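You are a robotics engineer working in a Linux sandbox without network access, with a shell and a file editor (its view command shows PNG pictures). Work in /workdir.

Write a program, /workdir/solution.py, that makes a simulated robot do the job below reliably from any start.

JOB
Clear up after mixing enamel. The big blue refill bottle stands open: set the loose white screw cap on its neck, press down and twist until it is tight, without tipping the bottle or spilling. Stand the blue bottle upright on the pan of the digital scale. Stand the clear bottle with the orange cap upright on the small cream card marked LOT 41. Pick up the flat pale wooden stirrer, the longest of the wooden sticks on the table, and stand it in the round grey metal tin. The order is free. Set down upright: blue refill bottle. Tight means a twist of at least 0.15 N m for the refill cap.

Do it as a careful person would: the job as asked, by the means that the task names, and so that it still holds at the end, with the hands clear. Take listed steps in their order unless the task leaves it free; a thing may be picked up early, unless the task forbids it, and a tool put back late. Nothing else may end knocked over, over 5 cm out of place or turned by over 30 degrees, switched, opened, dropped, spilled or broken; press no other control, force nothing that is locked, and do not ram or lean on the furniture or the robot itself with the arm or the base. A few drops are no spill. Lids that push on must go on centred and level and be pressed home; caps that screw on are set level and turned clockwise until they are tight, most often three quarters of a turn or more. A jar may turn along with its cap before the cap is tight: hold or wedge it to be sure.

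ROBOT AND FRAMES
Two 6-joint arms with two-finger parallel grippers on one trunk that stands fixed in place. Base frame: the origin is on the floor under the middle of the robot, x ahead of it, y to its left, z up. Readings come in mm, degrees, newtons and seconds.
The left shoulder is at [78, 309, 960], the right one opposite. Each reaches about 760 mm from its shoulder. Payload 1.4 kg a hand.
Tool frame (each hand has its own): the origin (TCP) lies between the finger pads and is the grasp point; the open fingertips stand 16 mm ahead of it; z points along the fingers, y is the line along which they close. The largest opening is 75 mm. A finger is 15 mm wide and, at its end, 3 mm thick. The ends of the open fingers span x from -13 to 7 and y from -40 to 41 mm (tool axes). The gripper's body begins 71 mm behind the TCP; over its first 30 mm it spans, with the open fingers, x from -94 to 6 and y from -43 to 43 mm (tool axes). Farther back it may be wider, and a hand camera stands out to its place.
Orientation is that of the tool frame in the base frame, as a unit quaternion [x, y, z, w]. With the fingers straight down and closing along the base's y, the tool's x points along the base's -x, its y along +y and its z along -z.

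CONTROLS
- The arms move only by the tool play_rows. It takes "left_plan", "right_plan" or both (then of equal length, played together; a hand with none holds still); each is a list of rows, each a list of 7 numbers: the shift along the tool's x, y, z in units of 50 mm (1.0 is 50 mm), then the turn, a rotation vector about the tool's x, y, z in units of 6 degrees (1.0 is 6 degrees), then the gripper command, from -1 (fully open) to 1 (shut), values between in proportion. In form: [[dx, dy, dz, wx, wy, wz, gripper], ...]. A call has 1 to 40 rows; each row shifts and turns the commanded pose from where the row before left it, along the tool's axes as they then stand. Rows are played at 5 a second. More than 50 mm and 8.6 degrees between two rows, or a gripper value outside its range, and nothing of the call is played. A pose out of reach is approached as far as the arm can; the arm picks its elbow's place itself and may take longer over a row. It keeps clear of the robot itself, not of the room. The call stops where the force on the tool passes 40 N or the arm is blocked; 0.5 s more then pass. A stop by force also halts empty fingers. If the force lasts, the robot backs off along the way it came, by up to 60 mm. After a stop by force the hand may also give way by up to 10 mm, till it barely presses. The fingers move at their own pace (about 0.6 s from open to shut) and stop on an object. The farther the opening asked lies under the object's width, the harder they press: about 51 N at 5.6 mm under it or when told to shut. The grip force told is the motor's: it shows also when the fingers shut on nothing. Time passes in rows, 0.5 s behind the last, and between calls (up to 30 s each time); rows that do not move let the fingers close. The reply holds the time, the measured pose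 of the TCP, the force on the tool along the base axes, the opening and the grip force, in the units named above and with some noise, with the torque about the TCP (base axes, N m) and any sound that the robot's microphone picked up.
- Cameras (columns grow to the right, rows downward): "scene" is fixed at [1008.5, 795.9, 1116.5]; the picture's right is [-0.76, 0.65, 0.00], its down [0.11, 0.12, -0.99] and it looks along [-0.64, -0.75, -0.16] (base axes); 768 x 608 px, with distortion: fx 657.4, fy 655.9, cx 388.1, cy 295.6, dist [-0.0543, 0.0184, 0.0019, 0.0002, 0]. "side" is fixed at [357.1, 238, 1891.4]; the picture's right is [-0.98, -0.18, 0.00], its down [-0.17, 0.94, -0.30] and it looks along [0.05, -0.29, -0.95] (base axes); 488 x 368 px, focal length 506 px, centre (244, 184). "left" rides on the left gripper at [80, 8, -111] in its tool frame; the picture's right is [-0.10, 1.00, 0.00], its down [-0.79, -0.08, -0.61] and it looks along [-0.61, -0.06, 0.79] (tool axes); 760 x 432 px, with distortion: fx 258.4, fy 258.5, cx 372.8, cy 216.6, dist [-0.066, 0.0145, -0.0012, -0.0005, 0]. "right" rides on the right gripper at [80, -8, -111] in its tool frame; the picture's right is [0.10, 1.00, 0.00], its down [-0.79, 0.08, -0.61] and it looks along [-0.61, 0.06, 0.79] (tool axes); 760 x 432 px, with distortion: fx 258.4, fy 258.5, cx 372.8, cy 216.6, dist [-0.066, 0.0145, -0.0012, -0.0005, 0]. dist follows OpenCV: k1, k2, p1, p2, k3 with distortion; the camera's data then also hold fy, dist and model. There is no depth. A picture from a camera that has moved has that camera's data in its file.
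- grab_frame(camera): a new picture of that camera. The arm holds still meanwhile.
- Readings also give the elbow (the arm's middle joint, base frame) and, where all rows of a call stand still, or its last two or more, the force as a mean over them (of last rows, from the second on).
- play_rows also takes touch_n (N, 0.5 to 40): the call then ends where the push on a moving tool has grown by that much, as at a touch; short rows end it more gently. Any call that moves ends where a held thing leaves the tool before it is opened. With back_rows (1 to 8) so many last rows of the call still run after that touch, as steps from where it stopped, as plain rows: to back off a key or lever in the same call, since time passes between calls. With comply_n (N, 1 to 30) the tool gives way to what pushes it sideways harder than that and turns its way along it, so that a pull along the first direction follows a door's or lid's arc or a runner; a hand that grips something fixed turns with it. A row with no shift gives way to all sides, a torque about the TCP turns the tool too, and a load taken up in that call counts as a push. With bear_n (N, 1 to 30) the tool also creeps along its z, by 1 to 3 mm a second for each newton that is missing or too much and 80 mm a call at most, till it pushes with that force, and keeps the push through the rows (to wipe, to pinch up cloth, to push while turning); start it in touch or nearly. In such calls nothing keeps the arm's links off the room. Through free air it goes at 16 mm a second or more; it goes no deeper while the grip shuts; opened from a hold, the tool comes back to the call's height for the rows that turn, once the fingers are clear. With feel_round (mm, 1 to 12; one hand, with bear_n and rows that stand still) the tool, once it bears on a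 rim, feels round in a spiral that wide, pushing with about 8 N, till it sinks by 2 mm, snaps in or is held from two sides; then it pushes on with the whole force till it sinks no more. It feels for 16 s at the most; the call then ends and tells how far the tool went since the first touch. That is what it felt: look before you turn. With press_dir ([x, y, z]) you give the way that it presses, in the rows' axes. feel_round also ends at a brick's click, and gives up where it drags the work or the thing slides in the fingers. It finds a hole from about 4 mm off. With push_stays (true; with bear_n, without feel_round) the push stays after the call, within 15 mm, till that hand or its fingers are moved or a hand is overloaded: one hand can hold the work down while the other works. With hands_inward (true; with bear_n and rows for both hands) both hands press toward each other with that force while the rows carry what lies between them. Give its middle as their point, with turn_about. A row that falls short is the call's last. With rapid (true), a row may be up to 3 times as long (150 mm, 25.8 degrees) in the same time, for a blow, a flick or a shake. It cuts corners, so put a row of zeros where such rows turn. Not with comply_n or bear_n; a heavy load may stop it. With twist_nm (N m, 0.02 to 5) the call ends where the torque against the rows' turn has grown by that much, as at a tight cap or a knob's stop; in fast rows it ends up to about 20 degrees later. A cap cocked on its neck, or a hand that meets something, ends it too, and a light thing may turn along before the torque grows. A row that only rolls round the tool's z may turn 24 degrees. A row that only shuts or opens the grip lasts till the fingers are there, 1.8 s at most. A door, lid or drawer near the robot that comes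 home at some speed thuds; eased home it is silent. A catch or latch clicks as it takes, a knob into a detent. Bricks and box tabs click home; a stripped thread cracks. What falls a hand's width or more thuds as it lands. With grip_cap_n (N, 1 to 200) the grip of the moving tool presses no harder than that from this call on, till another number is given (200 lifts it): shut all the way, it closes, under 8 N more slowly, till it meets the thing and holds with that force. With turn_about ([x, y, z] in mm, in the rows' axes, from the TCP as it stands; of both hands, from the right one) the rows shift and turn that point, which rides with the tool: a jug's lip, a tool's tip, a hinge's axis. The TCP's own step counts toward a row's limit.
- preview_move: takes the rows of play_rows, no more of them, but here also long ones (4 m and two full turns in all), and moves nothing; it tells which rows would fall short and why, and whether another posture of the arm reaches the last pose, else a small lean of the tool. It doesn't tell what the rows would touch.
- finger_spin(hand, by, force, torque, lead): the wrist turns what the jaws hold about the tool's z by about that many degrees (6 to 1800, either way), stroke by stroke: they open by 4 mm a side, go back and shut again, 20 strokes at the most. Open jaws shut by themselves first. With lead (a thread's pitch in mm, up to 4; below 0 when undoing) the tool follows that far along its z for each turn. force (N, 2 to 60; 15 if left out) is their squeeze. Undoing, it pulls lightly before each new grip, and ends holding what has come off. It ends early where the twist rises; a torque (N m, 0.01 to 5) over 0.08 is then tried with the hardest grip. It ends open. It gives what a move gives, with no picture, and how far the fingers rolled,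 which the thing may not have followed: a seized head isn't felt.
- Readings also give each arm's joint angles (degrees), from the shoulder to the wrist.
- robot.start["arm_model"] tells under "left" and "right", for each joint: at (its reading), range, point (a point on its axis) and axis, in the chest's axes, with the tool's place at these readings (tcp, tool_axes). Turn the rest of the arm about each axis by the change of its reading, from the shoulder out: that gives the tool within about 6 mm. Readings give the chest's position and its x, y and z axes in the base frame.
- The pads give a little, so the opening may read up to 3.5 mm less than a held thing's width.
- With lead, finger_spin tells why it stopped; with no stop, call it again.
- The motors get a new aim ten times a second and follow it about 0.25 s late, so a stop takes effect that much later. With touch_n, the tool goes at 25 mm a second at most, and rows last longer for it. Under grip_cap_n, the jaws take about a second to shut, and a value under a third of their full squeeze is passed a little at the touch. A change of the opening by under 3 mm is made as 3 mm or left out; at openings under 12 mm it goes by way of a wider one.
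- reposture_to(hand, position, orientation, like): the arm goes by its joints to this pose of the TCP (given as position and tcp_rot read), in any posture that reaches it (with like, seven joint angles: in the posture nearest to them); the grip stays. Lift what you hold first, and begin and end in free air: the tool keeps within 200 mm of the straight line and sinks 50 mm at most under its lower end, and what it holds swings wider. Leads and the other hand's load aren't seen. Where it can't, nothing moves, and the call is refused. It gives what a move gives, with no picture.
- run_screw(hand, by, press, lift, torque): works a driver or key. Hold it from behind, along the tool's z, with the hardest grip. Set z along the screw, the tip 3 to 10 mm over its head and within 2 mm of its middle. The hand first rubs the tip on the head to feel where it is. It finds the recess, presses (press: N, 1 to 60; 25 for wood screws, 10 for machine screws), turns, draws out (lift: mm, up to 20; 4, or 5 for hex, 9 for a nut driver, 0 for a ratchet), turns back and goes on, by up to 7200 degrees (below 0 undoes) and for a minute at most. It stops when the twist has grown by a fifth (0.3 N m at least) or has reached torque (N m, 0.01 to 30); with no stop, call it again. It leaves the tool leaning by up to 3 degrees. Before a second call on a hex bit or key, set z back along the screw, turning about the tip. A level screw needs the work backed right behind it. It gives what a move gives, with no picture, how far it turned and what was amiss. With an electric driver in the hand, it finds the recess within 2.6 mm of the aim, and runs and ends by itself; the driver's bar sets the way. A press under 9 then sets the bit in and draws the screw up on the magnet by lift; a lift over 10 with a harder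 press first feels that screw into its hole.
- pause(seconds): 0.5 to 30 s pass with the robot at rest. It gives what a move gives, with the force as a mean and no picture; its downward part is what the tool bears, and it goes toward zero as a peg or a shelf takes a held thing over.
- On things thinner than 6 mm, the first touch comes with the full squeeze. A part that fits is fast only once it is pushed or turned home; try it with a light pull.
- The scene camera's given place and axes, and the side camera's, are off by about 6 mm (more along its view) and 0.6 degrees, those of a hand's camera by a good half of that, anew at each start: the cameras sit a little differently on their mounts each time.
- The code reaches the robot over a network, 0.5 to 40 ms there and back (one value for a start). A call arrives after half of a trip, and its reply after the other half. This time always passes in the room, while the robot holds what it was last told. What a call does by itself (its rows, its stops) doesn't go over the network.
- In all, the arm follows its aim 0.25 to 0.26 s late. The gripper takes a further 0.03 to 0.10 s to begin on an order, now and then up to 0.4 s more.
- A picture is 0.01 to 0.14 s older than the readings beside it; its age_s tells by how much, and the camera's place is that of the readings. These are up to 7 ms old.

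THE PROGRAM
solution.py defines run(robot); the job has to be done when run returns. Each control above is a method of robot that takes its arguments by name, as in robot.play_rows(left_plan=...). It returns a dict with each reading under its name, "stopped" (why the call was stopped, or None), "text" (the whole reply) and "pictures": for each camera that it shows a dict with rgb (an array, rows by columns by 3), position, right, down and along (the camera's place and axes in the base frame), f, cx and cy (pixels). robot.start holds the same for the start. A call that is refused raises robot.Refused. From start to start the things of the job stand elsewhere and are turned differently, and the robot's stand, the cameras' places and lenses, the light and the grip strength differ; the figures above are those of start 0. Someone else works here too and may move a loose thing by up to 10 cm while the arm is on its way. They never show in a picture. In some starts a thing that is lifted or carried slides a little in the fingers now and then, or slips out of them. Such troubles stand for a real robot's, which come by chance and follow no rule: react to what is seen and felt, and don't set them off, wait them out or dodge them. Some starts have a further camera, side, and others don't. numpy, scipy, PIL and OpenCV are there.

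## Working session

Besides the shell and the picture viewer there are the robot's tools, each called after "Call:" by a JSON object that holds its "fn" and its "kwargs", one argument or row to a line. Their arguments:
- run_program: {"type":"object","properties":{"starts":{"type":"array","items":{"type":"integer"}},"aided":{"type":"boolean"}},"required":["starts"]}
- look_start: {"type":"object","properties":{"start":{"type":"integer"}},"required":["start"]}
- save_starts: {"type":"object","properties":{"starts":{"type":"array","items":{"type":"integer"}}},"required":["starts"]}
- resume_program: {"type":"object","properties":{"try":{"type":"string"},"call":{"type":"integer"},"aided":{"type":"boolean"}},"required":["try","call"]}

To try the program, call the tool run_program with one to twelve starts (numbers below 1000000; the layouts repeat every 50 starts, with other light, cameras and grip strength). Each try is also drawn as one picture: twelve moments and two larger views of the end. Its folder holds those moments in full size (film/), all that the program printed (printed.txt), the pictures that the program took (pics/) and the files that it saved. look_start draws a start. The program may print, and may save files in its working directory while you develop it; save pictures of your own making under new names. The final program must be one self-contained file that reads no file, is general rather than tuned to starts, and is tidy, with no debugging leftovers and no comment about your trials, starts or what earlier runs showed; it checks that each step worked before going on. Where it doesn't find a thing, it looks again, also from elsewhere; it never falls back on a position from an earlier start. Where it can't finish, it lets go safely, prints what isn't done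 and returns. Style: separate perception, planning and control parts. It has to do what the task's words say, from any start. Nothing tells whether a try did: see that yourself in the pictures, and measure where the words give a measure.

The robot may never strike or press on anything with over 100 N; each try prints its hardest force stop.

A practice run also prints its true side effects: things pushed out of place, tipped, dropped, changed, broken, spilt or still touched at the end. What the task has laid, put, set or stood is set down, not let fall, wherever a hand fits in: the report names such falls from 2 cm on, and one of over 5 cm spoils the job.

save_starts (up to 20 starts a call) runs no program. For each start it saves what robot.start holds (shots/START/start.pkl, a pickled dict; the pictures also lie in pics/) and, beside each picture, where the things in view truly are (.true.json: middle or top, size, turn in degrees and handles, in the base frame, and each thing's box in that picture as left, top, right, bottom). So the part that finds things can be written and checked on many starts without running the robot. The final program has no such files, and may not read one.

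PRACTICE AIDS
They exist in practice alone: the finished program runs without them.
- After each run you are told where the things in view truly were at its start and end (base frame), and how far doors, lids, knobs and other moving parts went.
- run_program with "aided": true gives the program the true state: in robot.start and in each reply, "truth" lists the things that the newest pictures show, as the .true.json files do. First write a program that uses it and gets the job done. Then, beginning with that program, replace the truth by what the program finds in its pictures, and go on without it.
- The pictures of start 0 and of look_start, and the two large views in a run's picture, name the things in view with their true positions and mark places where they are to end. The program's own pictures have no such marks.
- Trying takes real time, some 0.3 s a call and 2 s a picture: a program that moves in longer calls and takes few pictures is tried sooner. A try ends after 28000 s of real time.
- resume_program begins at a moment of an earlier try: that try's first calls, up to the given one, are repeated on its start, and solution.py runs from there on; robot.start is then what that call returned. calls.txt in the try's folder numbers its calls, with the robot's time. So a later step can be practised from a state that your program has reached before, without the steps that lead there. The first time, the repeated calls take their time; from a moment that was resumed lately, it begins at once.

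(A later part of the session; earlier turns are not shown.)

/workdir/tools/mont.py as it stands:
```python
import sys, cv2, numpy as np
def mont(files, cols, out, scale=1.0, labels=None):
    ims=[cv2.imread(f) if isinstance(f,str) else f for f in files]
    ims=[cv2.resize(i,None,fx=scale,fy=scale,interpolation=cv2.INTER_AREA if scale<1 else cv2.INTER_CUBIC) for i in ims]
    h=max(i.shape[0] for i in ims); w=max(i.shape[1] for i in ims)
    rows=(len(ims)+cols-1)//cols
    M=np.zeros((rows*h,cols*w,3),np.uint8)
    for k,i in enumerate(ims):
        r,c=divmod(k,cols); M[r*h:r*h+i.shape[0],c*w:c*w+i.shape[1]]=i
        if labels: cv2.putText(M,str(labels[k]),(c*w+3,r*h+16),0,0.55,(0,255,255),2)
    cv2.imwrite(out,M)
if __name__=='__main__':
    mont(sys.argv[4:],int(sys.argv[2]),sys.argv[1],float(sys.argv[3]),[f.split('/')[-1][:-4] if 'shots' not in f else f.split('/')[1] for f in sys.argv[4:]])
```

```bash
cd /workdir; cat src/70_job.py; cat dev/hooks.py; cat build.sh tools/sl.py dev/rv.py
```

```text
# ======================================================================================
# Control: taking, carrying and setting down
# ======================================================================================

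class Handler:
    """Moves single things, looking before each grasp and before each set-down."""

    def __init__(self, rig):
        self.rig, self.scout = rig, Scout(rig)
        self.bench, self.planner = self.scout.bench, self.scout.planner

    def close_in(self, hand, shape, take, standoff):
        """Come to a grasp from its standoff, looking on the way; backs off if the thing has been moved."""
        planned = self.bench.where(shape)
        self.scout.go(hand, standoff)
        for part, check in ((0.6, self.scout.sight), (1.0, self.scout.sight), (None, self.scout.confirm)):
            seen = check(shape, [self.rig.look(hand.side)])
            moved = self.bench.where(shape) @ inverse(planned)
            if not seen or np.abs(gap(take, moved @ take) / spread(12, 8)).max() > 1:
                hand.move_to(standoff, 5.0)
                self.scout.inspect(shape)
                return False
            if part:
                hand.move_to(moved @ standoff @ nudge(part * gap(standoff, take)), 3.5 - 2.5 * part)
        return True

    def pick(self, shape, plan):
        """Take and lift a thing by the move that `plan` gives for where it is seen to be."""
        grip, hover = GRIPS[shape.name], 8.0 * (shape is STIRRER)
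        for _ in range(4):
            move = plan()
            hand = move.hand
            self.scout.withdraw(self.planner.other(hand))
            hand.open_to(grip.opening)
            if self.close_in(hand, shape, raised(move.take, hover), back(move.take, grip.standoff)):
                break
        else:
            raise Setback(f"the {shape.name} does not stay where it was seen")
        if hover:
            hand.lower(raised(hand.pose, -hover))
        hand.shut(grip.force, grip.width)
        hand.shape, hand.held = shape, between_fingers(hand.pose, shape, self.bench.where(shape))
        hand.rise(28.0)
        return move

    def carry(self, hand, goal, onto=()):
        """Carry a round thing, upright, to a little above a point."""
        leave = self.planner.leave(hand, goal, onto)
        path = self.planner.carry(hand, leave)
        hand.slide(hand.pose, hand.pose_at(path[0]))
        hand.follow(path, 18.0)
        hand.move_to(raised(leave, 20.0))

    def let_go(self, hand):
        grip = GRIPS[hand.shape.name]
        hand.open_to(grip.opening)
        hand.slide(hand.pose, back(hand.pose, grip.standoff + 12))

    def set_down(self, hand, frame):
        """Lower a held thing, from a little above, into this pose, and leave it there."""
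        shape, leave = hand.shape, frame @ inverse(hand.held)
        hand.move_to(raised(leave, 16.0))
        hand.lower(leave)
        self.bench.note(shape, frame)
        self.let_go(hand)
        if norm(self.scout.inspect(shape, [self.rig.look(hand.side)])[:3, 3] - frame[:3, 3]) > 20:
            raise Setback(f"the {shape.name} is not where it was set down")

    def lay(self, hand, frame):
        """Lay the held stirrer on the table."""
        self.scout.go(hand, raised(frame @ inverse(hand.held), 25.0))
        self.set_down(hand, frame)

    def stand(self, shape, goal_of, base=None):
        """Stand a bottle at the point that `goal_of` gives; `base` is the thing that it is to stand on."""
        hand = self.pick(shape, lambda: self.planner.move(shape, goal_of(shape))).hand
        watcher = self.planner.other(hand)
        for _ in range(3):
            goal = goal_of(shape)
            self.carry(hand, goal)
            views = self.scout.watch(watcher, goal + 30 * UP, 30.0, bearing(hand.pose[:2, 1]))
            views.append(self.rig.look(hand.side))
            self.scout.check_held(hand, views)
            if base:
                self.scout.inspect(base, views)
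            self.scout.withdraw(watcher)
            if norm(goal_of(shape) - goal) < 8:
                return self.set_down(hand, upright(hand.pose @ hand.held, goal))
        raise Setback(f"the {base.name} does not stay where it was seen")

    def recover(self):
        """Put back what a hand still holds, open the hands and take them away."""
        for hand in sorted(self.rig.hands.values(), key=lambda hand: -hand.pose[2, 3]):
            if hand.shape and abs(hand.opening - GRIPS[hand.shape.name].width) < 4:
                with suppress(Setback):
                    self.put_back(hand)
            with suppress(Setback):
                if hand.command == 1:
                    hand.open_to(min(hand.opening + 45, FULL_OPENING))
                hand.rise(np.clip(self.bench.level + 180 - hand.pose[2, 3], 0.1, 90))
            with suppress(Setback):
                self.scout.withdraw(hand)

    def put_back(self, hand):
        frame = self.bench.where(hand.shape)
        if hand.shape is STIRRER:
            return self.lay(hand, frame)
        hand.rise(15.0)
        self.carry(hand, frame[:3, 3], [BOTTLE.name] * (hand.shape is CAP))
        self.set_down(hand, upright(hand.pose @ hand.held, frame[:3, 3]))


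# ======================================================================================
# Control: the job
# ======================================================================================

class Job(Handler):
    """The steps of the job; each begins and ends with empty hands and can be repeated."""

    def neck(self):
        return self.bench.where(BOTTLE)[:3, 3] + NECK_HEIGHT * UP

    def seat_cap(self):
        """Set the loose cap level on the neck, so that it slides down to its thread."""
        self.scout.inspect(CAP)
        hand = self.pick(CAP, lambda: self.planner.move(CAP, self.neck(), [BOTTLE.name])).hand
        watcher, aimed = self.planner.other(hand), np.zeros(3)
        for attempt in range(10):
            if norm(self.neck() - aimed) > 6:
                aimed = self.neck()
                self.scout.withdraw(watcher)
                self.carry(hand, aimed, [BOTTLE.name])
                self.scout.watch(watcher, aimed, 42.0, bearing(hand.pose[:2, 1]))
            views = [self.rig.look(hand.side), self.rig.look(watcher.side)]
            self.scout.check_held(hand, views)
            self.scout.inspect(OPEN_BOTTLE, views)
            if norm(self.neck() - aimed) > 6:
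                continue
            probe = at_height(0.35 * max(attempt - 1, 0) ** 0.7 * heading(2.4 * attempt), SEAT_HEIGHT - NECK_HEIGHT)
            seated = upright(hand.pose @ hand.held, self.neck() + probe) @ inverse(hand.held)
            hand.move_to(raised(seated, 28.0), 1.0)
            if hand.lower(seated) < 4:
                break
            hand.move_to(raised(seated, 30.0))
        else:
            raise Setback("the cap does not go onto the neck")
        self.let_go(hand)
        del self.bench.places[CAP.name]
        if not self.scout.cap_on_bottle([self.rig.look(hand.side), self.rig.look(watcher.side)]):
            raise Setback("the cap does not sit on the neck")

    def hold_bottle(self):
        """Grip the bottle from the side; returns the hand that is to twist and the one that holds."""
        for _ in range(3):
            capper, hold, _ = self.planner.twist(self.bench.where(BOTTLE)[:3, 3])
            holder = self.planner.other(capper)
            self.scout.withdraw(capper)
            holder.open_to(FULL_OPENING)
            if self.close_in(holder, BOTTLE, hold, raised(hold, HOLD_STANDOFF)):
                holder.shut(30, GRIPS[BOTTLE.name].width)
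                return capper, holder
        raise Setback("the blue bottle does not stay where it was seen")

    def stroke(self, capper, holder):
        """Grip the cap, press it down and turn it clockwise once; tells whether it got tight."""
        def twist():
            return (capper.reading("ft_torque")[2] - holder.reading("ft_torque")[2]) / 2

        views = [self.rig.look(capper.side), self.rig.look(holder.side)]
        cap = fit_outline(CAP, views, self.bench.where(BOTTLE) @ shift(z=SEAT_HEIGHT - 1), spread(5, 0))[0]
        first, *_, last = self.planner.strokes(capper, at_height(cap[None, :2, 3], self.bench.level))[0]
        capper.move_to(raised(first, 22.0))
        capper.move_to(first, 1.2)
        capper.shut(38, GRIPS[CAP.name].width)
        capper.rise(-16.0)
        poses, k, tight = straight(first, last, 30), 0, False
        while k < 30 and not tight:
            step = min(1 if twist() > 0.2 else 2, 30 - k)
            capper.slide(poses[k], poses[k + step], 30.0)
            k, tight = k + step, twist() > TIGHT_TWIST
        capper.rise(14.0)
        capper.open_to(TWIST_OPENING)
        capper.move_to(raised(poses[k], 40.0), 4.0)
        if not tight:
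            capper.slide(capper.pose, raised(first, 40.0), 35.0)
        return tight

    def tighten_cap(self):
        capper, holder = self.hold_bottle()
        capper.open_to(TWIST_OPENING)
        self.scout.go(capper, raised(self.planner.strokes(capper, self.bench.where(BOTTLE)[None, :3, 3])[0, 0], 40.0))
        if not any(self.stroke(capper, holder) for _ in range(6)):
            raise Setback("the cap does not get tight")
        views = [self.rig.look(capper.side), self.rig.look(holder.side)]
        cap = fit_outline(CAP, views, self.bench.where(BOTTLE) @ shift(z=SEAT_HEIGHT - 1), spread(4, 5) * [1, 1, 1, 1, 1, 0])[0]
        self.scout.withdraw(capper)
        holder.open_to(FULL_OPENING)
        holder.rise(HOLD_STANDOFF + 12)
        self.scout.withdraw(holder)
        if cap[2, 3] - self.bench.level > SEAT_HEIGHT + 2:
            raise Setback("the cap is jammed high on the neck")

    def close_bottle(self):
        near = self.scout.inspect(OPEN_BOTTLE)[:3, 3]
        looker = min(self.rig.hands.values(), key=lambda hand: norm(hand.pose[:3, 3] - near))
        capped = self.scout.cap_on_bottle([self.rig.look(looker.side)])
        shape = BOTTLE if capped else OPEN_BOTTLE
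        if capped:
            self.bench.places.pop(CAP.name, None)
        elif CAP.name not in self.bench.places:
            self.scout.inspect(CAP)
        spot = self.planner.work_spot()
        if norm(spot - near) > 1:
            self.stand(shape, lambda _: spot)
        if not capped:
            self.seat_cap()
        self.tighten_cap()

    def stirrer_to_tin(self):
        for _ in range(3):
            move = self.pick(STIRRER, self.planner.stick_move)
            if move.goal is None:
                break
            self.lay(move.hand, move.goal)
        else:
            raise Setback("the stirrer does not come to lie where it can be taken for the tin")
        hand, watcher = move.hand, self.planner.other(move.hand)
        for _ in range(4):
            tin, held = self.bench.where(TIN), hand.held
            entries, above, costs = self.planner.stick_entries(hand, held)
            best = cheapest(costs, "to stand the stirrer in the tin")
            self.scout.withdraw(watcher)
            self.scout.go(hand, above[best], 2.5)
            views = self.scout.watch(watcher, tin[:3, 3] + 110 * UP, 45.0, bearing(hand.pose[:2, 1]))
            views += [self.rig.look(hand.side)]
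            self.scout.check_held(hand, views)
            self.scout.inspect(TIN, views + self.scout.overview())
            if hand.held is held and norm(self.bench.where(TIN) - tin) < 5:
                break
        else:
            raise Setback("the stirrer does not come to point into the tin")
        hand.move_to(entries[best])
        self.let_go(hand)
        if stirrer_in_tin(self.bench.where(TIN), [self.rig.look(hand.side), self.rig.look(watcher.side)]) < 0.1:
            raise Setback("the stirrer does not stand in the tin")
        self.bench.note(STANDING_STIRRER, self.bench.where(TIN))

    def put_away(self, shape):
        base = GOALS[shape.name][0]
        self.scout.inspect(base)
        if shape is STIRRER:
            self.stirrer_to_tin()
        else:
            self.stand(shape, self.bench.goal, base)

    def attempt(self, step, *arguments):
        """Try a step; after a setback, the hands are freed. Tells whether it worked."""
        try:
            step(*arguments)
            return True
        except Setback as setback:
            print(f"Setback: {setback}")
            self.recover()
            return False

    def run(self):
        closed, left = False, [BOTTLE, STIRRER, HARDENER]
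        for _ in range(2):
            closed = closed or self.attempt(self.close_bottle)
            for shape in self.planner.order([shape for shape in left if closed or shape is not BOTTLE]):
                if self.attempt(self.put_away, shape):
                    left.remove(shape)
        self.recover()
        print("left", closed, [shape.name for shape in left])


def run(robot):
    Job(Rig(robot)).run()
import pickle, time, functools, traceback, sys
np.set_printoptions(suppress=True,precision=1,linewidth=200)
LOG=open('log.txt','w'); DEPTH=[0]; ST={'calls':0,'n':0,'truth':{},'rig':None,'job':None}; STATES={}; VF=open('views.pkl','wb')
def fmt(a):
    if isinstance(a,Hand): return a.side
    if isinstance(a,Shape): return a.name
    if isinstance(a,View): return 'v%s'%getattr(a,'no','')
    if isinstance(a,np.ndarray):
        if a.shape==(4,4): return '<%.1f %.1f %.1f|%.1f %.1f y%.0f>'%(*a[:3,3],*degrees(np.arcsin(a[:2,2].clip(-1,1))),degrees(bearing(a[:2,0])))
        return str(a.round(1)) if a.size<8 else 'arr%s'%(a.shape,)
    if isinstance(a,(float,np.floating)): return '%.2f'%a
    if isinstance(a,(list,tuple)): return '('+' '.join(map(fmt,a))+')'
    if callable(a): return 'f'
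    return str(a)
def log(*a): print(' '*DEPTH[0]+' '.join(map(fmt,a)),file=LOG,flush=True)
def state(h):
    r=h.rig.readings; s=h.side
    return '%s F%s M%s w%.1f/%.0f'%(fmt(h.pose),np.round(r[s+'_wrist_force']).astype(int).tolist(),r[s+'_ft_torque'],h.opening,r[s+'_grip_force'])
def wrap(cls,name,enter=True):
    f=getattr(cls,name)
    def g(self,*a,**k):
        if enter: log('>',name,*a,'#%d t%.0f c%.0f'%(ST['calls'],ST['rig'].readings['time'],time.process_time()))
        if isinstance(self,Handler): ST['job']=self
        if ST['job']: snap()
        DEPTH[0]+=1; t=time.process_time()
        try: r=f(self,*a,**k)
        except Setback as e:
            DEPTH[0]-=1; log('!',name,str(e)); raise
        DEPTH[0]-=1
        if not enter or r is not None: log('<',name,*(() if enter else a),'=',r,state(self) if cls is Hand else '')
        return r
    setattr(cls,name,g)
_call=Rig.call
def call(self,control,**a):
    ST['rig']=self; r=_call(self,control,**a); ST['calls']+=1
    if r.get('stopped'): log('STOP',r['stopped'],r['text'][:300])
    for k in r:
        if 'sound' in k or 'heard' in k: log('SOUND',k,r[k])
    if control=='grab_frame':
        ST['truth']={t['name']:t for t in r.get('truth') or []}
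    return r
Rig.call=call
_look=Rig.look
NAMES={'blue bottle':'blue refill bottle','white cap':'refill cap','clear bottle':'hardener bottle','tin':'stick tin','card':'lot card','scale':'digital scale pan','stirrer':'wooden stirrer'}
def true(name):
    t=ST['truth'].get(NAMES[name])
    return 'TRUE %s tilt %s yaw %s'%(t.get('centre',t.get('top')),t.get('tilt'),t.get('yaw')) if t else ''
def look(self,camera):
    v=_look(self,camera); v.no=ST['n']; ST['n']+=1
    v.note={'call':ST['calls'],'truth':ST['truth'],'hands':{s:(h.pose,h.opening,h.shape and h.shape.name,h.held) for s,h in self.hands.items()}}
    if self.calibration.map_points is not None: dump_view(v)
    if self.calibration.map_points is not None and v.side: log('look',camera,v,'' if self.calibration.offsets[camera] is not self.calibration.general_offsets[camera] else 'NOT LOCATED',*[true(h.shape.name) for h in self.hands.values() if h.shape])
    return v
Rig.look=look
_find=find
def find(shape,views,level,region,count=8):
    FITS.clear(); QUIET[0]=1; r=_find(shape,views,level,region,count); QUIET[0]=0
    log('find',shape,views[:3],r,'clar',[f[1] for f in FITS[:4]],'contr',CONTR[:4],true(shape.name)); return r
FITS=[]; CONTR=[]; QUIET=[0]; _fit=fit_outline; _cand=candidates
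def candidates(*a):
    r=_cand(*a); CONTR[:]=[c for f,c in r]; return r
def fit_outline(shape,views,frame,spans):
    r=_fit(shape,views,frame,spans); FITS.append(r)
    if not QUIET[0]: log('fit',shape,views,frame,'->',*r,true(shape.name))
    return r
for C in (Handler,Job):
  for n,f in list(C.__dict__.items()):
    if callable(f) and not n.startswith('_') and n not in ('neck','attempt','run'): wrap(C,n)
_sit=stirrer_in_tin
def stirrer_in_tin(t,v):
    r=_sit(t,v); log('in_tin',v,r,[_sit(t,[x]) for x in v],true('stirrer')); return r
for n in ('inspect','watch','withdraw'): wrap(Scout,n)
for n in ('work_spot','order','stick_move'):
    if n!='twist': wrap(Planner,n,False)
for n in ('move_to','lower','shut','open_to'): wrap(Hand,n,False)
_slide=Hand.slide
def slide(self,*a):
    _slide(self,*a); o=[h for h in self.rig.hands.values() if h is not self][0]
    if sys._getframe(1).f_code.co_name!='move_to' and (VERBOSE or o.command==1): log('slide',state(self),('| '+state(o)) if o.command==1 else '')
Hand.slide=slide
VERBOSE=True
def dump_view(v):
    d={k:x for k,x in v.__dict__.items() if k not in('specks','tints','rgb','open')}
    d['png']=cv2.imencode('.png',np.dstack([v.rgb,v.open]),[cv2.IMWRITE_PNG_COMPRESSION,1])[1]; pickle.dump(d,VF); VF.flush()
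_calfit=Calibration.fit
def calfit(self,views):
    _calfit(self,views)
    for v in views: dump_view(v)
Calibration.fit=calfit
SHAPES={k:v for k,v in globals().items() if isinstance(v,Shape)}; SN={id(v):k for k,v in SHAPES.items()}
def snap():
    j=ST['job']
    STATES[ST['calls']]={'places':{k:(SN[id(s)],f) for k,(s,f) in j.bench.places.items()},'offsets':dict(j.rig.calibration.offsets),
      'hands':{s:(h.command,SN.get(id(h.shape)),h.held) for s,h in j.rig.hands.items()}}
def revive(robot,run,call):
    D=pickle.load(open('/workdir/runs/%s/state.pkl'%run,'rb')); S=D['states'][call]
    now=robot.start; robot.start=D['start']; rig=Rig(robot); rig.readings=now; ST['rig']=rig; ST['calls']=call
    rig.calibration.__dict__.update(D['cal']); rig.calibration.offsets=S['offsets']
    for s,h in rig.hands.items():
        h.arm.stand=D['stands'][s]; h.command,n,h.held=S['hands'][s]; h.shape=SHAPES.get(n)
    b=Bench.__new__(Bench); b.__dict__.update(D['bench']); b.grid=Grid(*b.EXTENT,b.CELL); b.places={k:(SHAPES[n],f) for k,(n,f) in S['places'].items()}
    sc=Scout.__new__(Scout); sc.__dict__.update(rig=rig,hands=list(rig.hands.values()),fixed_poses=D['fixed'],bench=b,planner=Planner(rig.hands,b))
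    j=Job.__new__(Job); j.__dict__.update(rig=rig,scout=sc,bench=b,planner=sc.planner); ST['job']=j
    return j
MAIN=run
def run(robot):
    start={k:v for k,v in robot.start.items()}
    try: MAIN(robot)
    except Exception: log(traceback.format_exc()); print(traceback.format_exc().splitlines()[-1])
    import resource
    log('END calls',ST['calls'],'time',ST['rig'].readings['time'],'cpu',time.process_time(),'MB',resource.getrusage(0).ru_maxrss//1024)
    j=ST['job']; c=ST['rig'].calibration
    pickle.dump({'start':start,'states':STATES,'cal':{k:v for k,v in c.__dict__.items() if k!='arms'},'stands':{s:h.arm.stand for s,h in ST['rig'].hands.items()},
       'bench':j and {k:v for k,v in j.bench.__dict__.items() if k not in('grid','places')},'fixed':j and j.scout.fixed_poses},open('state.pkl','wb'))
#!/bin/bash
# build.sh [extra files...]  -> solution.py
cd /workdir; python3 - "$@" <<'P'
import glob,sys
parts=[open(f).read().strip('\n') for f in sorted(glob.glob('src/*.py'))+sys.argv[1:]]
open('solution.py','w').write('\n\n\n'.join(parts)+'\n')
P
python3 -c "import ast;ast.parse(open('/workdir/solution.py').read())"
import sys,re,glob
import numpy as np
def nums(s): return [float(x) for x in re.findall(r'-?\d+\.?\d*',s)]
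for d in sorted(glob.glob('/workdir/runs/%s*'%sys.argv[1])):
    try: L=open(d+'/log.txt').read().splitlines()
    except FileNotFoundError: continue
    out=[]; step=''; tw=[]
    for i,l in enumerate(L):
        s=l.strip()
        m=re.match(r'> (close_bottle|seat_cap|tighten_cap|put_away \w+|recover|lay|put_back|stand \w+ bottle f #)',s)
        if m: step=m.group(1); out.append('\n  '+step if step.startswith(('close','put_a')) else step)
        if s.startswith('!') and not L[i-1].strip().startswith('!'): out.append('**'+s[:150]+'**')
        if s.startswith(('STOP','SOUND','Traceback')) or 'NOT LOC' in s: out.append('*'+s[:110]+'*')
        if s.startswith('< close_in = False'): out.append('MOVED')
        if s.startswith('< lower'): out.append('low%.0f'%float(re.search(r'= (-?[\d.]+)',s).group(1)))
        if s.startswith('find') and ') None' in s and len(out): out.append('nofind:'+s.split()[1])
        if s.startswith('slide') and s.count(' M[')==2:
            a,b=[nums(x)[2] for x in re.findall(r'M\[[^]]*\]',s)]; tw.append((a-b)/2)
        if s.startswith('< stroke'):
            out.append('stroke(n%d %s)'%(len(tw),' '.join('%.2f'%x for x in ([np.median(tw)] if 'False' in s else tw[-6:-1])))); tw=[]
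        if s.startswith('> stroke'): tw=[]
        if s.startswith('fit') and '->' in s:
            a,b=[nums(x) for x in re.findall(r'<([^>]*)>',s.replace('->',''))[:2]]; c=nums(s.split('>')[-1].split('TRUE')[0])
            if 'white cap' in s and step=='tighten_cap':
                if L[i+1].strip().startswith('> withdraw'): out.append('capz%.1f t%.0f'%(b[2]-760,np.hypot(b[3],b[4])))
            elif s.count(' v')>=1: out.append('held%.1f/%.0f@%.2f'%(np.linalg.norm(np.subtract(a,b)[:3]),np.linalg.norm(np.subtract(a,b)[3:5]),c[0]))
            else: out.append('cf%.2f/%.1f'%tuple(c[:2]))
        if s.startswith('in_tin'): out.append(re.sub(r'\(v.*?\)','',s.split('TRUE')[0]))
        if s.startswith('< stick_move') and step.startswith('put_away s') and 'order' not in L[i+1]: out.append('sc'+s.split()[-1][:-2])
        if s.startswith('END'): out.append('\n  '+s)
    print(d.split('/')[-1],' '.join(out))
import sys; sys.path.insert(0,'/workdir/dev')
from load import *
def run_dir(tag): return sorted(glob.glob('/workdir/runs/%s'%(tag if '_' in tag else '*_start'+tag)))[-1]
def rviews(tag):
    f=open(run_dir(tag)+'/views.pkl','rb'); out={}
    while True:
        try: d=pickle.load(f)
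        except (EOFError,pickle.UnpicklingError): return out
        if isinstance(d,list): return dict(enumerate(load_views(run_dir(tag)+'/views.pkl')))
        im=cv2.imdecode(d.pop('png'),-1); v=View.__new__(View); v.__dict__.update(d,rgb=np.ascontiguousarray(im[...,:3]),open=np.ascontiguousarray(im[...,3]),tints={}); out[v.no]=v
def rstate(tag): return pickle.load(open(run_dir(tag)+'/state.pkl','rb'))
def shown(v,w=500,mask=True,marks=()):
    im=v.rgb.copy()
    if mask: 
        e=cv2.morphologyEx(v.open,cv2.MORPH_GRADIENT,np.ones((2,2),np.uint8))>0; im[e]=(0,255,255)
    for sh,f in marks:
        for p in sh.outline(v,f)[1]: cv2.circle(im,tuple(np.rint(p).astype(int).tolist()),1,(255,0,0),-1)
    im=cv2.resize(im,(w,w*432//760),interpolation=cv2.INTER_AREA); cv2.putText(im,str(v.no),(4,16),0,0.6,(255,255,0),2); return im
def sheet(ims,cols=3):
    ims=list(ims); ims+=[ims[0]*0]*(-len(ims)%cols); save('a',np.vstack([np.hstack(ims[k:k+cols]) for k in range(0,len(ims),cols)]))
if __name__=='__main__':
    V=rviews(sys.argv[1]); sheet([shown(V[int(k)]) for k in sys.argv[2:]])
```

```bash
cd /workdir; for s in 0 14; do echo ==== $s; awk '/> seat_cap/{f=1} /> tighten_cap/{f=0} f' runs/019_start$s/log.txt | awk '/> carry/{g=1} g' | cut -c1-170 | head -75; done
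```

```text
==== 0
  > carry left [447.4 135.6 893. ] (blue bottle) #79 t121
   slide <585.2 196.5 854.8|19.6 -3.8 y169> F[0, 0, -3] M[-0.02, -0.03, -0.01] w28.5/24 
   < move_to <445.6 136.3 934.9|18.4 -7.7 y157> = None <445.6 137.0 935.4|18.2 -7.4 y157> F[6, -1, 2] M[0.05, 0.05, 0.04] w28.5/24
  > watch right [447.4 135.6 893. ] 42.00 1.17 #82 t128
   look right v24  TRUE [448.0, 134.0, 916.0] tilt 1 yaw 77.0
  < watch = (v24) 
  look left v25  TRUE [448.0, 134.0, 916.0] tilt 1 yaw 77.0
  look right v26  TRUE [448.0, 134.0, 916.0] tilt 1 yaw 77.0
  fit white cap (v25 v26) <448.7 137.8 913.5|0.0 -0.2 y-23> -> <449.4 137.8 907.0|0.2 -0.3 y-23> 0.32 1.32 TRUE [448.0, 134.0, 916.0] tilt 1 yaw 77.0
  > inspect blue bottle (v25 v26) #87 t134
   find blue bottle (v25 v26) <447.5 136.0 760.0|0.0 0.0 y0> clar (0.45 0.04 0.02) contr (0.39 0.34 0.25) TRUE [446.0, 132.0, 826.0] tilt 0 yaw -4.0
  < inspect = <447.5 136.0 760.0|0.0 0.0 y0> 
  < move_to <444.9 136.8 939.9|18.6 -7.6 y157> 1.00 = None <445.6 136.3 939.6|18.8 -7.9 y157> F[6, -2, 0] M[0.06, 0.03, 0.03] w28.5/24
   slide <445.3 137.0 938.5|18.7 -7.8 y157> F[6, -2, 2] M[0.03, 0.03, 0.07] w28.5/24 
   slide <444.3 137.1 935.3|18.5 -7.7 y157> F[4, -1, 0] M[0.05, 0.05, 0.01] w28.5/24 
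   slide <444.5 137.4 932.6|18.8 -7.4 y158> F[-2, 1, 0] M[0.02, -0.04, 0.0] w28.5/24 
   slide <445.9 135.8 932.9|19.1 -7.6 y158> F[1, -1, 2] M[0.04, 0.07, -0.01] w28.5/23 
   slide <445.8 136.4 931.4|19.0 -8.0 y157> F[3, -1, 0] M[0.03, -0.02, 0.04] w28.5/24 
   slide <445.2 135.6 930.4|18.9 -7.9 y157> F[2, 0, 2] M[0.04, 0.06, 0.0] w28.5/24 
   slide <444.3 136.5 927.7|18.7 -7.8 y157> F[1, 0, 1] M[0.0, 0.02, -0.01] w28.5/24 
   slide <443.8 136.8 925.3|18.7 -7.7 y157> F[2, -1, 2] M[0.04, 0.05, -0.02] w28.5/24 
   slide <444.6 136.5 924.0|18.8 -7.7 y157> F[0, 0, 2] M[-0.01, 0.06, 0.03] w28.5/24 
   slide <444.1 135.8 920.7|18.7 -7.8 y157> F[0, 1, 1] M[0.01, 0.05, 0.0] w28.5/24 
   slide <446.1 135.7 920.6|19.1 -7.8 y157> F[1, 0, 3] M[0.02, 0.1, 0.05] w28.5/24 
   slide <446.2 136.6 920.3|19.2 -7.8 y157> F[-2, 2, 3] M[0.13, 0.01, 0.04] w28.5/23 
   slide <446.4 135.9 919.9|19.4 -7.8 y157> F[-2, 2, 5] M[0.06, -0.01, 0.06] w28.5/24 
   slide <446.9 136.6 919.9|19.5 -7.8 y158> F[-4, 2, 5] M[0.09, -0.07, 0.04] w28.5/24 
   slide <444.6 138.1 920.4|18.9 -7.4 y158> F[-6, 2, 0] M[0.0, -0.05, 0.05] w28.5/23 
  < lower <444.9 136.8 911.9|18.6 -7.6 y157> = 7.93 <444.6 138.1 920.4|18.9 -7.4 y158> F[-6, 2, 0] M[0.0, -0.05, 0.05] w28.5/23
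  < move_to <444.9 136.8 941.9|18.6 -7.6 y157> = None <445.2 135.4 939.9|18.3 -7.8 y157> F[3, 0, -1] M[-0.03, -0.01, -0.09] w28.5/24
  look left v27  TRUE [446.0, 130.0, 920.0] tilt 2 yaw 77.0
  look right v28  TRUE [446.0, 130.0, 920.0] tilt 2 yaw 77.0
  fit white cap (v27 v28) <447.5 133.4 911.6|0.2 0.2 y-23> -> <447.4 133.7 911.0|-0.3 0.4 y-23> 0.32 1.38 TRUE [446.0, 130.0, 920.0] tilt 2 yaw 77.0
  > inspect blue bottle (v27 v28) #109 t151
   find blue bottle (v27 v28) <447.5 135.8 760.0|0.0 0.0 y0> clar (0.45 0.04 0.03) contr (0.38 0.31 0.29) TRUE [446.0, 132.0, 826.0] tilt 0 yaw -4.0
  < inspect = <447.5 135.8 760.0|0.0 0.0 y0> 
  < move_to <444.9 136.6 939.9|18.6 -7.7 y157> 1.00 = None <445.0 136.3 940.4|18.5 -7.5 y157> F[-4, 2, -2] M[-0.03, -0.04, 0.01] w28.5/24
   slide <446.4 136.2 940.6|18.8 -7.7 y157> F[-1, -1, 0] M[-0.01, 0.07, 0.05] w28.5/24 
   slide <446.1 137.0 937.4|18.4 -7.7 y157> F[-4, 1, 1] M[0.06, 0.02, -0.01] w28.5/24 
   slide <444.9 137.5 931.7|18.5 -7.6 y157> F[2, -2, 0] M[0.04, 0.06, -0.02] w28.5/24 
   slide <444.5 137.4 928.1|18.6 -7.6 y157> F[2, -2, 2] M[0.04, 0.06, 0.0] w28.5/24 
   slide <444.9 136.0 926.1|18.6 -7.7 y157> F[-1, 1, 0] M[-0.03, -0.02, -0.07] w28.5/24 
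   slide <445.9 137.2 925.0|18.8 -7.7 y157> F[3, -1, 3] M[0.1, 0.11, 0.01] w28.5/24 
   slide <444.8 136.2 921.3|18.7 -7.7 y157> F[0, 1, 2] M[0.04, 0.1, -0.06] w28.5/24 
   slide <445.7 137.4 919.1|18.9 -7.8 y157> F[0, -1, 2] M[0.03, 0.13, 0.04] w28.5/23 
   slide <444.9 136.7 913.8|18.2 -7.6 y157> F[-2, 0, -1] M[0.02, -0.03, 0.06] w28.5/23 
   slide <445.0 136.8 913.1|18.2 -7.6 y157> F[-1, 1, 1] M[0.06, -0.02, 0.0] w28.5/23 
   slide <444.9 136.2 911.4|18.3 -7.6 y157> F[1, -1, 4] M[0.1, 0.07, 0.0] w28.5/24 
   slide <445.1 135.9 911.3|18.7 -7.7 y157> F[3, 0, 6] M[0.15, 0.08, -0.01] w28.5/24 
   slide <445.7 135.8 911.4|18.9 -7.8 y157> F[5, -2, 7] M[0.19, 0.09, 0.01] w28.5/24 
   slide <446.1 136.4 911.1|18.9 -7.8 y157> F[1, -1, 8] M[0.15, 0.09, 0.01] w28.5/24 
   slide <445.9 136.6 911.6|19.0 -7.8 y157> F[0, 1, 2] M[0.07, -0.05, 0.04] w28.5/23 
  < lower <444.9 136.6 911.9|18.6 -7.7 y157> = -0.86 <445.9 136.6 911.6|19.0 -7.8 y157> F[0, 1, 2] M[0.07, -0.05, 0.04] w28.5/23
  > let_go left #130 t167
   < open_to 52 = None <445.8 136.4 911.4|18.9 -7.8 y157> F[-2, 0, 2] M[0.0, 0.01, 0.02] w52.5/0
   slide <418.8 148.4 975.4|17.2 -7.2 y157> F[1, 0, -1] M[0.01, -0.06, -0.01] w52.5/0 
  look left v29 
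  look right v30 
  find white cap (v29 v30) <445.0 134.4 883.5|0.0 0.0 y0> clar (0.46) contr (0.64) TRUE [444.0, 131.0, 891.0] tilt 0 yaw 77.0
==== 14
  > carry left [380.2 182.  893.6] (blue bottle) #109 t164
   slide <485.0 242.5 934.0|9.2 -4.0 y157> F[4, 0, -2] M[0.0, -0.03, -0.05] w28.8/21 
   < move_to <378.6 183.2 932.2|8.1 -5.8 y145> = None <378.2 183.1 932.8|8.2 -5.9 y145> F[3, -1, 1] M[-0.02, 0.03, 0.03] w28.8/22
  > watch right [380.2 182.  893.6] 42.00 0.96 #112 t170
   look right v30  TRUE [378.0, 180.0, 922.0] tilt 1 yaw 79.0
  < watch = (v30) 
  look left v31  TRUE [378.0, 180.0, 922.0] tilt 1 yaw 79.0
  look right v32  TRUE [378.0, 180.0, 922.0] tilt 1 yaw 79.0
  fit white cap (v31 v32) <379.8 181.1 914.8|-0.1 0.1 y-35> -> <379.7 180.8 913.5|-0.4 0.3 y-35> 0.35 0.95 TRUE [378.0, 180.0, 922.0] tilt 1 yaw 79.0
  > inspect blue bottle (v31 v32) #117 t177
   find blue bottle (v31 v32) <380.3 182.1 760.6|0.0 0.0 y0> clar (0.43 0.05 0.08) contr (0.46 0.31 0.27) TRUE [379.0, 181.0, 826.0] tilt 0 yaw 72.0
  < inspect = <380.3 182.1 760.6|0.0 0.0 y0> 
  < move_to <378.7 183.2 930.7|8.1 -5.9 y145> 1.00 = None <378.5 182.7 930.9|8.2 -6.0 y145> F[4, -1, 2] M[0.0, 0.04, 0.03] w28.8/21
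   slide <378.7 182.8 930.3|8.3 -5.6 y145> F[3, 0, 0] M[-0.05, 0.07, -0.07] w28.8/21 
   slide <379.0 182.7 929.4|8.4 -5.8 y145> F[1, 0, 1] M[0.04, 0.02, 0.03] w28.8/21 
   slide <378.8 183.0 926.4|8.5 -5.7 y145> F[1, -1, 1] M[0.02, 0.02, 0.03] w28.8/21 
   slide <377.9 183.1 923.2|8.4 -5.7 y145> F[2, 0, 1] M[-0.01, 0.04, 0.02] w28.8/22 
   slide <378.2 182.6 922.6|8.3 -6.1 y145> F[-2, 0, 0] M[-0.01, 0.02, 0.0] w28.8/21 
   slide <379.0 182.5 920.6|8.4 -6.1 y144> F[1, -1, 3] M[0.03, 0.06, 0.0] w28.8/21 
   slide <378.8 183.0 915.0|7.9 -5.7 y145> F[-3, 1, 0] M[-0.03, -0.01, -0.01] w28.8/21 
   slide <380.1 182.3 913.9|8.1 -5.8 y145> F[0, 1, 3] M[0.02, 0.04, 0.0] w28.8/22 
   slide <379.8 182.3 912.8|8.1 -5.8 y145> F[3, -1, 4] M[0.0, 0.07, -0.03] w28.8/21 
   slide <379.8 183.1 912.7|8.4 -6.0 y145> F[4, -2, 7] M[0.06, 0.05, -0.02] w28.8/21 
   slide <379.7 183.0 912.7|8.7 -6.1 y145> F[4, -2, 8] M[0.04, 0.04, -0.05] w28.8/21 
   slide <379.6 182.9 912.5|8.8 -6.1 y144> F[4, -2, 10] M[-0.01, 0.18, -0.03] w28.8/21 
   slide <378.0 182.9 912.9|8.2 -5.9 y145> F[-3, 2, 1] M[-0.01, -0.06, -0.07] w28.8/21 
  < lower <378.7 183.2 902.7|8.1 -5.9 y145> = 9.81 <378.0 182.9 912.9|8.2 -5.9 y145> F[-3, 2, 1] M[-0.01, -0.06, -0.07] w28.8/21
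  < move_to <378.7 183.2 932.7|8.1 -5.9 y145> = None <378.4 183.1 931.8|7.9 -5.7 y145> F[-2, 1, -2] M[-0.03, -0.02, -0.08] w28.8/21
  look left v33  TRUE [378.0, 180.0, 920.0] tilt 1 yaw 79.0
  look right v34  TRUE [378.0, 180.0, 920.0] tilt 1 yaw 79.0
  fit white cap (v33 v34) <380.3 181.8 913.8|0.0 -0.0 y-35> -> <380.0 181.1 912.0|-1.2 0.9 y-35> 0.35 0.95 TRUE [378.0, 180.0, 920.0] tilt 1 yaw 79.0
  > inspect blue bottle (v33 v34) #137 t192
   find blue bottle (v33 v34) <380.5 182.1 760.6|0.0 0.0 y0> clar (0.43 0.02 0.09) contr (0.46 0.31 0.26) TRUE [379.0, 181.0, 826.0] tilt 0 yaw 72.0
  < inspect = <380.5 182.1 760.6|0.0 0.0 y0> 
  < move_to <379.6 183.6 932.6|6.8 -5.0 y145> 1.00 = None <380.4 183.4 932.1|6.8 -5.0 y145> F[-1, 1, 1] M[-0.02, 0.02, -0.04] w28.8/21
   slide <379.8 183.8 929.2|6.8 -5.0 y145> F[1, 0, 2] M[-0.05, 0.06, 0.01] w28.8/21 
   slide <379.6 183.8 926.7|6.9 -5.0 y145> F[0, 0, 2] M[-0.01, 0.11, 0.01] w28.8/21 
   slide <379.5 184.0 924.7|6.8 -5.0 y145> F[0, 1, 1] M[-0.04, 0.04, -0.05] w28.8/21 
   slide <379.3 183.7 921.5|6.9 -5.0 y145> F[0, 1, 0] M[-0.02, 0.06, -0.01] w28.8/21 
   slide <379.4 184.1 919.0|6.9 -5.0 y145> F[0, 1, 1] M[-0.02, 0.03, -0.03] w28.8/21 
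   slide <380.0 183.4 914.8|6.9 -5.0 y145> F[2, 0, 2] M[-0.01, 0.08, -0.02] w28.8/22 
   slide <378.8 184.1 911.5|6.8 -5.0 y145> F[0, 0, 2] M[-0.01, 0.05, -0.04] w28.8/21 
   slide <380.0 184.0 909.6|6.9 -5.0 y145> F[0, -1, 2] M[-0.01, 0.05, 0.01] w28.8/21 
   slide <379.9 183.8 906.6|6.9 -5.0 y145> F[0, 0, 2] M[-0.03, 0.04, -0.01] w28.8/21 
   slide <380.7 183.7 904.0|6.9 -5.0 y145> F[1, 0, 2] M[-0.09, -0.02, -0.01] w28.8/21 
   slide <380.5 183.2 903.9|7.0 -5.0 y145> F[2, -1, 5] M[-0.06, -0.04, -0.03] w28.8/21 
   slide <380.3 183.6 903.7|7.0 -5.0 y145> F[0, 0, 6] M[-0.09, -0.08, -0.04] w28.8/21 
   slide <379.9 183.5 903.4|7.1 -5.1 y145> F[3, 0, 8] M[-0.13, -0.12, -0.03] w28.8/21 
   slide <379.8 183.5 903.3|7.2 -5.0 y145> F[4, -1, 9] M[-0.12, -0.05, -0.02] w28.8/21 
   slide <379.7 183.5 903.6|7.1 -5.0 y145> F[-2, 1, 4] M[-0.13, -0.07, 0.0] w28.8/22 
  < lower <379.6 183.6 904.6|6.8 -5.0 y145> = -1.34 <379.7 183.5 903.6|7.1 -5.0 y145> F[-2, 1, 4] M[-0.13, -0.07, 0.0] w28.8/22
  > let_go left #157 t208
   < open_to 52 = None <378.6 184.2 898.9|6.3 -4.7 y145> F[0, 1, 2] M[0.01, 0.02, -0.05] w51.8/0
   slide <368.6 189.7 972.7|5.3 -4.3 y145> F[3, -1, -1] M[-0.01, 0.01, 0.01] w51.8/0 
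  look left v35 
  look right v36 
  find white cap (v35 v36) <379.3 182.5 884.1|0.0 0.0 y0> clar (0.44) contr (0.67) TRUE [378.0, 181.0, 891.0] tilt 0 yaw 79.0
```

```bash
cd /workdir; grep -E "^ *> .*#[0-9]+ t[0-9]+ c[0-9]+|END" runs/019_start14/log.txt | cut -c1-100 | awk '{print}' | head -70; cat runs/019_start14/printed.txt; ls runs/019_start14; cat dev/load.py
```

```text
END calls 392 time 583.00 cpu 389.11
left True []
cal.pkl
calls.txt
film
film.png
log.txt
pics
printed.txt
solution.py
views.pkl
import sys,pickle,json,glob,time; sys.path.insert(0,'/workdir'); sys.path.insert(0,'/workdir/tools')
import types
S=types.ModuleType('S'); exec(compile('\n\n'.join(open(f).read() for f in sorted(glob.glob('/workdir/src/*.py'))),'S','exec'),S.__dict__)
globals().update({k:v for k,v in S.__dict__.items() if not k.startswith('__')})
from mont import mont
np.set_printoptions(suppress=True,precision=1,linewidth=160)
def load_views(f):
    out=[]
    for d in pickle.load(open(f,'rb')):
        v=View.__new__(View); v.__dict__.update({k:x for k,x in d.items() if k!='specks'}); v.tints={}; out.append(v)
    return out
def start(n): 
    import os
    return pickle.load(open('/workdir/shots/%d/start.pkl'%(n if os.path.exists('/workdir/shots/%d'%n) else n%50),'rb'))
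def arms_of(st): return {s:Arm(st['arm_model'][s],np.array(st['chest position'])) for s in SIDES}
def start_views(st):
    A=arms_of(st); return [View(st['pictures'][s],s,A[s].angles(st[s+'_joint angles'])) for s in SIDES]
def truth0(n):
    th={}
    for k in (n%50,)+tuple(int(x.split('/')[-1]) for x in glob.glob('/workdir/shots/*') if int(x.split('/')[-1])%50==n%50):
        for f in glob.glob(f'/workdir/shots/{k}/pics/*.true.json'):
            for t in json.load(open(f))['things']: th[t['name']]=t
    return th
import os
def survey_of(n):
    f=f'/workdir/cache/cal{n}.pkl'
    if not os.path.exists(f): f=sorted(glob.glob(f'/workdir/runs/*_start{n}/cal.pkl'))[-1]
    return load_views(f.replace('cal','views')), pickle.load(open(f,'rb'))
SURVEYED=[0,1,3,5,6,8,13,14,20,26,29,30,47]
def save(name,rgb): cv2.imwrite(f'/workdir/view/{name}.png',np.ascontiguousarray(np.clip(rgb,0,255).astype(np.uint8)[...,::-1]))

def truth_xy(n):
    T=truth0(n); o={}
    pan=np.array(T['digital scale pan']['top'][:2]); a=radians(T['digital scale pan']['yaw']-90); R=turn(2,a)[:2,:2]
    o['blue bottle']=T['blue refill bottle']['centre'][:2]; o['white cap']=T['refill cap']['centre'][:2] if 'refill cap' in T else pan+R@[-22,210]
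    o['clear bottle']=T['hardener bottle']['centre'][:2]; o['tin']=T['stick tin']['centre'][:2]; o['card']=T['lot card']['centre'][:2]
    o['scale']=pan+R@[18,0]; o['stirrer']=T['wooden stirrer']['centre'][:2]
    return {k:np.array(v,float) for k,v in o.items()}
def overlay(shape,v,frame,size=300,R=None,pad=1.25):
    P,px,nn=shape.outline(v,frame); c=(px.max(0)+px.min(0))/2; r=R or (px.max(0)-px.min(0)).max()/2*pad; k=size/2/r
    im=cv2.warpAffine(v.rgb,np.array([[k,0,size/2-k*c[0]],[0,k,size/2-k*c[1]]]),(size,size),flags=cv2.INTER_CUBIC)
    for p in (px-c)*k+size/2:
        x,y=np.rint(p).astype(int)
        if 0<=x<size-1 and 0<=y<size-1: im[y:y+2,x:x+2]=(255,0,0) if shape is not HARDENER else (0,255,0)
    return im
```

```bash
cd /workdir; python3 tools/sl.py 019; nproc; free -m; df -h /workdir | tail -1; du -sh runs shots
```

```text
019_start0 
  close_bottle nofind:white seat_cap cf0.50/1.0 held6.5/0@0.32 low8 held0.7/1@0.32 low-1 tighten_cap cf0.28/0.9 stroke(n18 0.04) stroke(n15 0.04 0.12 0.17 0.25 0.61) capz119.8 t1 
  put_away stirrer sc4.0 cf0.44/1.0 low-0 held5.5/0@0.25 held0.4/0@0.27 in_tin  0.45 (0.69 0.91)  
  put_away clear cf0.30/0.8 held4.2/1@0.26 low-0 
  put_away blue cf0.27/0.7 held3.2/2@0.31 low-0 recover 
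  END calls 377 time 596.50 cpu 366.03
019_start1 
  close_bottle nofind:white seat_cap cf0.56/1.0 held0.9/1@0.32 low9 held0.8/3@0.34 low9 held0.5/4@0.32 low9 held1.0/4@0.34 low9 held0.9/4@0.32 low-1 tighten_cap cf0.25/0.9 stroke(n18 0.04) stroke(n19 0.29 0.32 0.21 0.37 0.47) capz120.2 t1 
  put_away stirrer sc0.2 cf0.49/1.0 low-1 held3.0/0@0.47
019_start14 
  close_bottle nofind:white stand blue bottle f # cf0.40/0.7 held1.0/1@0.39 low-0 seat_cap cf0.54/1.0 held1.3/0@0.35 low10 held2.0/2@0.35 low-1 tighten_cap cf0.23/1.0 stroke(n18 0.06) stroke(n17 0.18 0.23 0.24 0.29 0.81) capz120.3 t1 
  put_away clear cf0.36/0.8 held2.4/3@0.28 low4 
  put_away stirrer sc0.9 MOVED sc0.2 cf0.44/1.0 low0 held2.3/0@0.33 in_tin  0.39 (0.26 0.78)  
  put_away blue cf0.31/0.8 held1.7/2@0.30 low-0 recover 
  END calls 392 time 583.00 cpu 389.11
019_start26 
  close_bottle nofind:white stand blue bottle f # cf0.35/0.7 held0.5/1@0.35 low-1 seat_cap cf0.52/1.0 held0.9/1@0.29 low9 held1.2/1@0.29 low-2 tighten_cap cf0.28/1.0 stroke(n18 0.05) stroke(n15 0.06 0.11 0.18 0.29 0.51) capz120.2 t1 
  put_away clear cf0.31/0.8 held4.9/3@0.22 low4 
  put_away stirrer sc0.9 cf0.44/1.0 low0 held1.0/0@0.35 in_tin  0.85 (1.01 0.80)  
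  put_away blue nofind:scale nofind:scale nofind:scale nofind:scale cf0.26/0.7 held1.3/0@0.32 low-2 recover 
  END calls 461 time 662.90 cpu 368.36
019_start29 
  close_bottle nofind:white seat_cap cf0.55/1.0 held1.8/3@0.36 low9 held1.0/3@0.34 low-1 tighten_cap cf0.24/0.9 stroke(n18 0.04) stroke(n16 0.10 0.24 0.26 0.30 0.62) capz120.3 t1 
  put_away stirrer sc2.2 nofind:stirrer MOVED sc0.9 cf0.40/1.0 low-0 held3.4/0@0.41 in_tin  1.18 (1.15 1.53)  
  put_away blue nofind:scale cf0.34/0.7 held1.5/0@0.36 low-0 
  put_away clear cf0.29/0.8 held4.4/3@0.29 low3 recover 
  END calls 360 time 597.60 cpu 340.32
019_start6 
  close_bottle nofind:white stand blue bottle f # cf0.37/0.7 held1.2/1@0.38 low-1 seat_cap cf0.50/1.0 held0.9/1@0.38 low10 held1.0/0@0.38 low9 held0.8/0@0.39 low-0 tighten_cap cf0.24/0.9 stroke(n18 0.06) stroke(n15 0.07 0.08 0.20 0.27 0.56) capz119.6 t0 
  put_away blue cf0.36/0.6
2
               total        used        free      shared  buff/cache   available
Mem:            3984         273        3779          13         111        3711
Swap:              0           0           0
/dev/vda        252G  3.9G   78G   5% /
1.7G	runs
396M	shots
```

```bash
cd /workdir; cat dev/bench0.py; grep -E "^ *> .*#[0-9]+ t[0-9]+ c[0-9]+|END" runs/020_start1/log.txt | cut -c1-100 | head -30; ls cache; cat runs/020_start1/calls.txt | head -5
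```

```text
import sys; sys.path.insert(0,'/workdir/dev')
from load import *
def bench_of(n):
    f=f'/workdir/cache/bench{n}.pkl'
    A=arms_of(start(n))
    if os.path.exists(f):
        b=Bench.__new__(Bench); d=pickle.load(open(f,'rb')); b.__dict__.update(d); b.grid=Grid(*b.EXTENT,b.CELL)
        b.places={k:(SH[k],v) for k,v in d['places'].items()}
    else:
        views,c=survey_of(n); b=Bench(views,c['table'],[A[s].base for s in SIDES])
        for sh in SH.values(): b.places[sh.name]=(sh,find(sh,views,b.level,b.top))
        pickle.dump(b.__dict__|{'grid':None,'places':{k:v[1] for k,v in b.places.items()}},open(f,'wb'))
    b.map_clutter(); return b
SH={s.name:s for s in (OPEN_BOTTLE,CAP,HARDENER,TIN,CARD,SCALE,STIRRER)}
def picture(b,k=2):
    h=b.clutter; im=cv2.applyColorMap(np.clip(h*1.6,0,255).astype(np.uint8),cv2.COLORMAP_VIRIDIS)[...,::-1]; im[h>200]=(200,100,100); im=cv2.resize(im,None,fx=k,fy=k,interpolation=cv2.INTER_NEAREST).copy()
    px=lambda p:np.rint(((p[:,:2]-b.grid.low)/b.CELL+.5)[:,::-1]*k).astype(np.int32)
    for sh,f in b.places.values(): cv2.polylines(im,[cv2.convexHull(px(place(f,sh.points)))],True,(255,255,255))
    cv2.polylines(im,[px(b.top)],True,(255,0,0)); b.px=px
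    return im
if __name__=='__main__':
    ims=[]
    for n in SURVEYED:
        t=time.time(); b=bench_of(n); ims.append(picture(b)[::-1,::-1]); print(n,round(time.time()-t,1),end='; ')
    save('a',np.vstack([np.hstack(ims[k:k+3]) for k in (0,3,6,9)]))
> close_bottle #54 t72 c25
 > inspect blue bottle #54 t72 c25
  > watch right [393.7 -96.1 827.7] #54 t72 c25
 > inspect white cap #58 t98 c26
  > watch right [ 513.5 -246.7  769.2] #58 t98 c26
 > pick white cap f #61 t102 c27
  > withdraw left #61 t102 c27
  > close_in right white cap <512.3 -246.8 780.1|9.9 1.2 y-173> <500.2 -248.2 849.1|9.9 1.2 y-173> #
 > carry right [394.1 -95.9 894.2] (blue bottle) #79 t118 c27
 > watch left [394.1 -95.9 894.2] 42.00 2.12 #82 t125 c27
 > inspect blue bottle (v25 v26) #87 t131 c28
 > inspect blue bottle (v28 v29) #105 t160 c29
 > inspect blue bottle (v31 v32) #114 t183 c30
 > inspect blue bottle (v34 v35) #133 t213 c31
 > inspect blue bottle (v37 v38) #149 t241 c32
 > inspect blue bottle (v40 v41) #163 t268 c34
 END calls 178 time 297.80 cpu 33.99 MB 628
bench0.pkl
bench1.pkl
bench13.pkl
bench14.pkl
bench20.pkl
bench26.pkl
bench29.pkl
bench3.pkl
bench30.pkl
bench47.pkl
bench5.pkl
bench6.pkl
bench8.pkl
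cal0.pkl
cal1.pkl
cal13.pkl
cal14.pkl
cal20.pkl
cal26.pkl
cal29.pkl
cal3.pkl
cal30.pkl
cal47.pkl
cal5.pkl
cal6.pkl
cal8.pkl
found0.pkl
found1.pkl
found13.pkl
found14.pkl
found20.pkl
found26.pkl
found29.pkl
found3.pkl
found30.pkl
found47.pkl
found5.pkl
found6.pkl
found8.pkl
views0.pkl
views1.pkl
views13.pkl
views14.pkl
views20.pkl
views26.pkl
views29.pkl
views3.pkl
views30.pkl
views47.pkl
views5.pkl
views6.pkl
views8.pkl
1 2.6 s play_rows
2 5.1 s play_rows
3 6.2 s play_rows
4 7.1 s play_rows
5 7.1 s grab_frame
```

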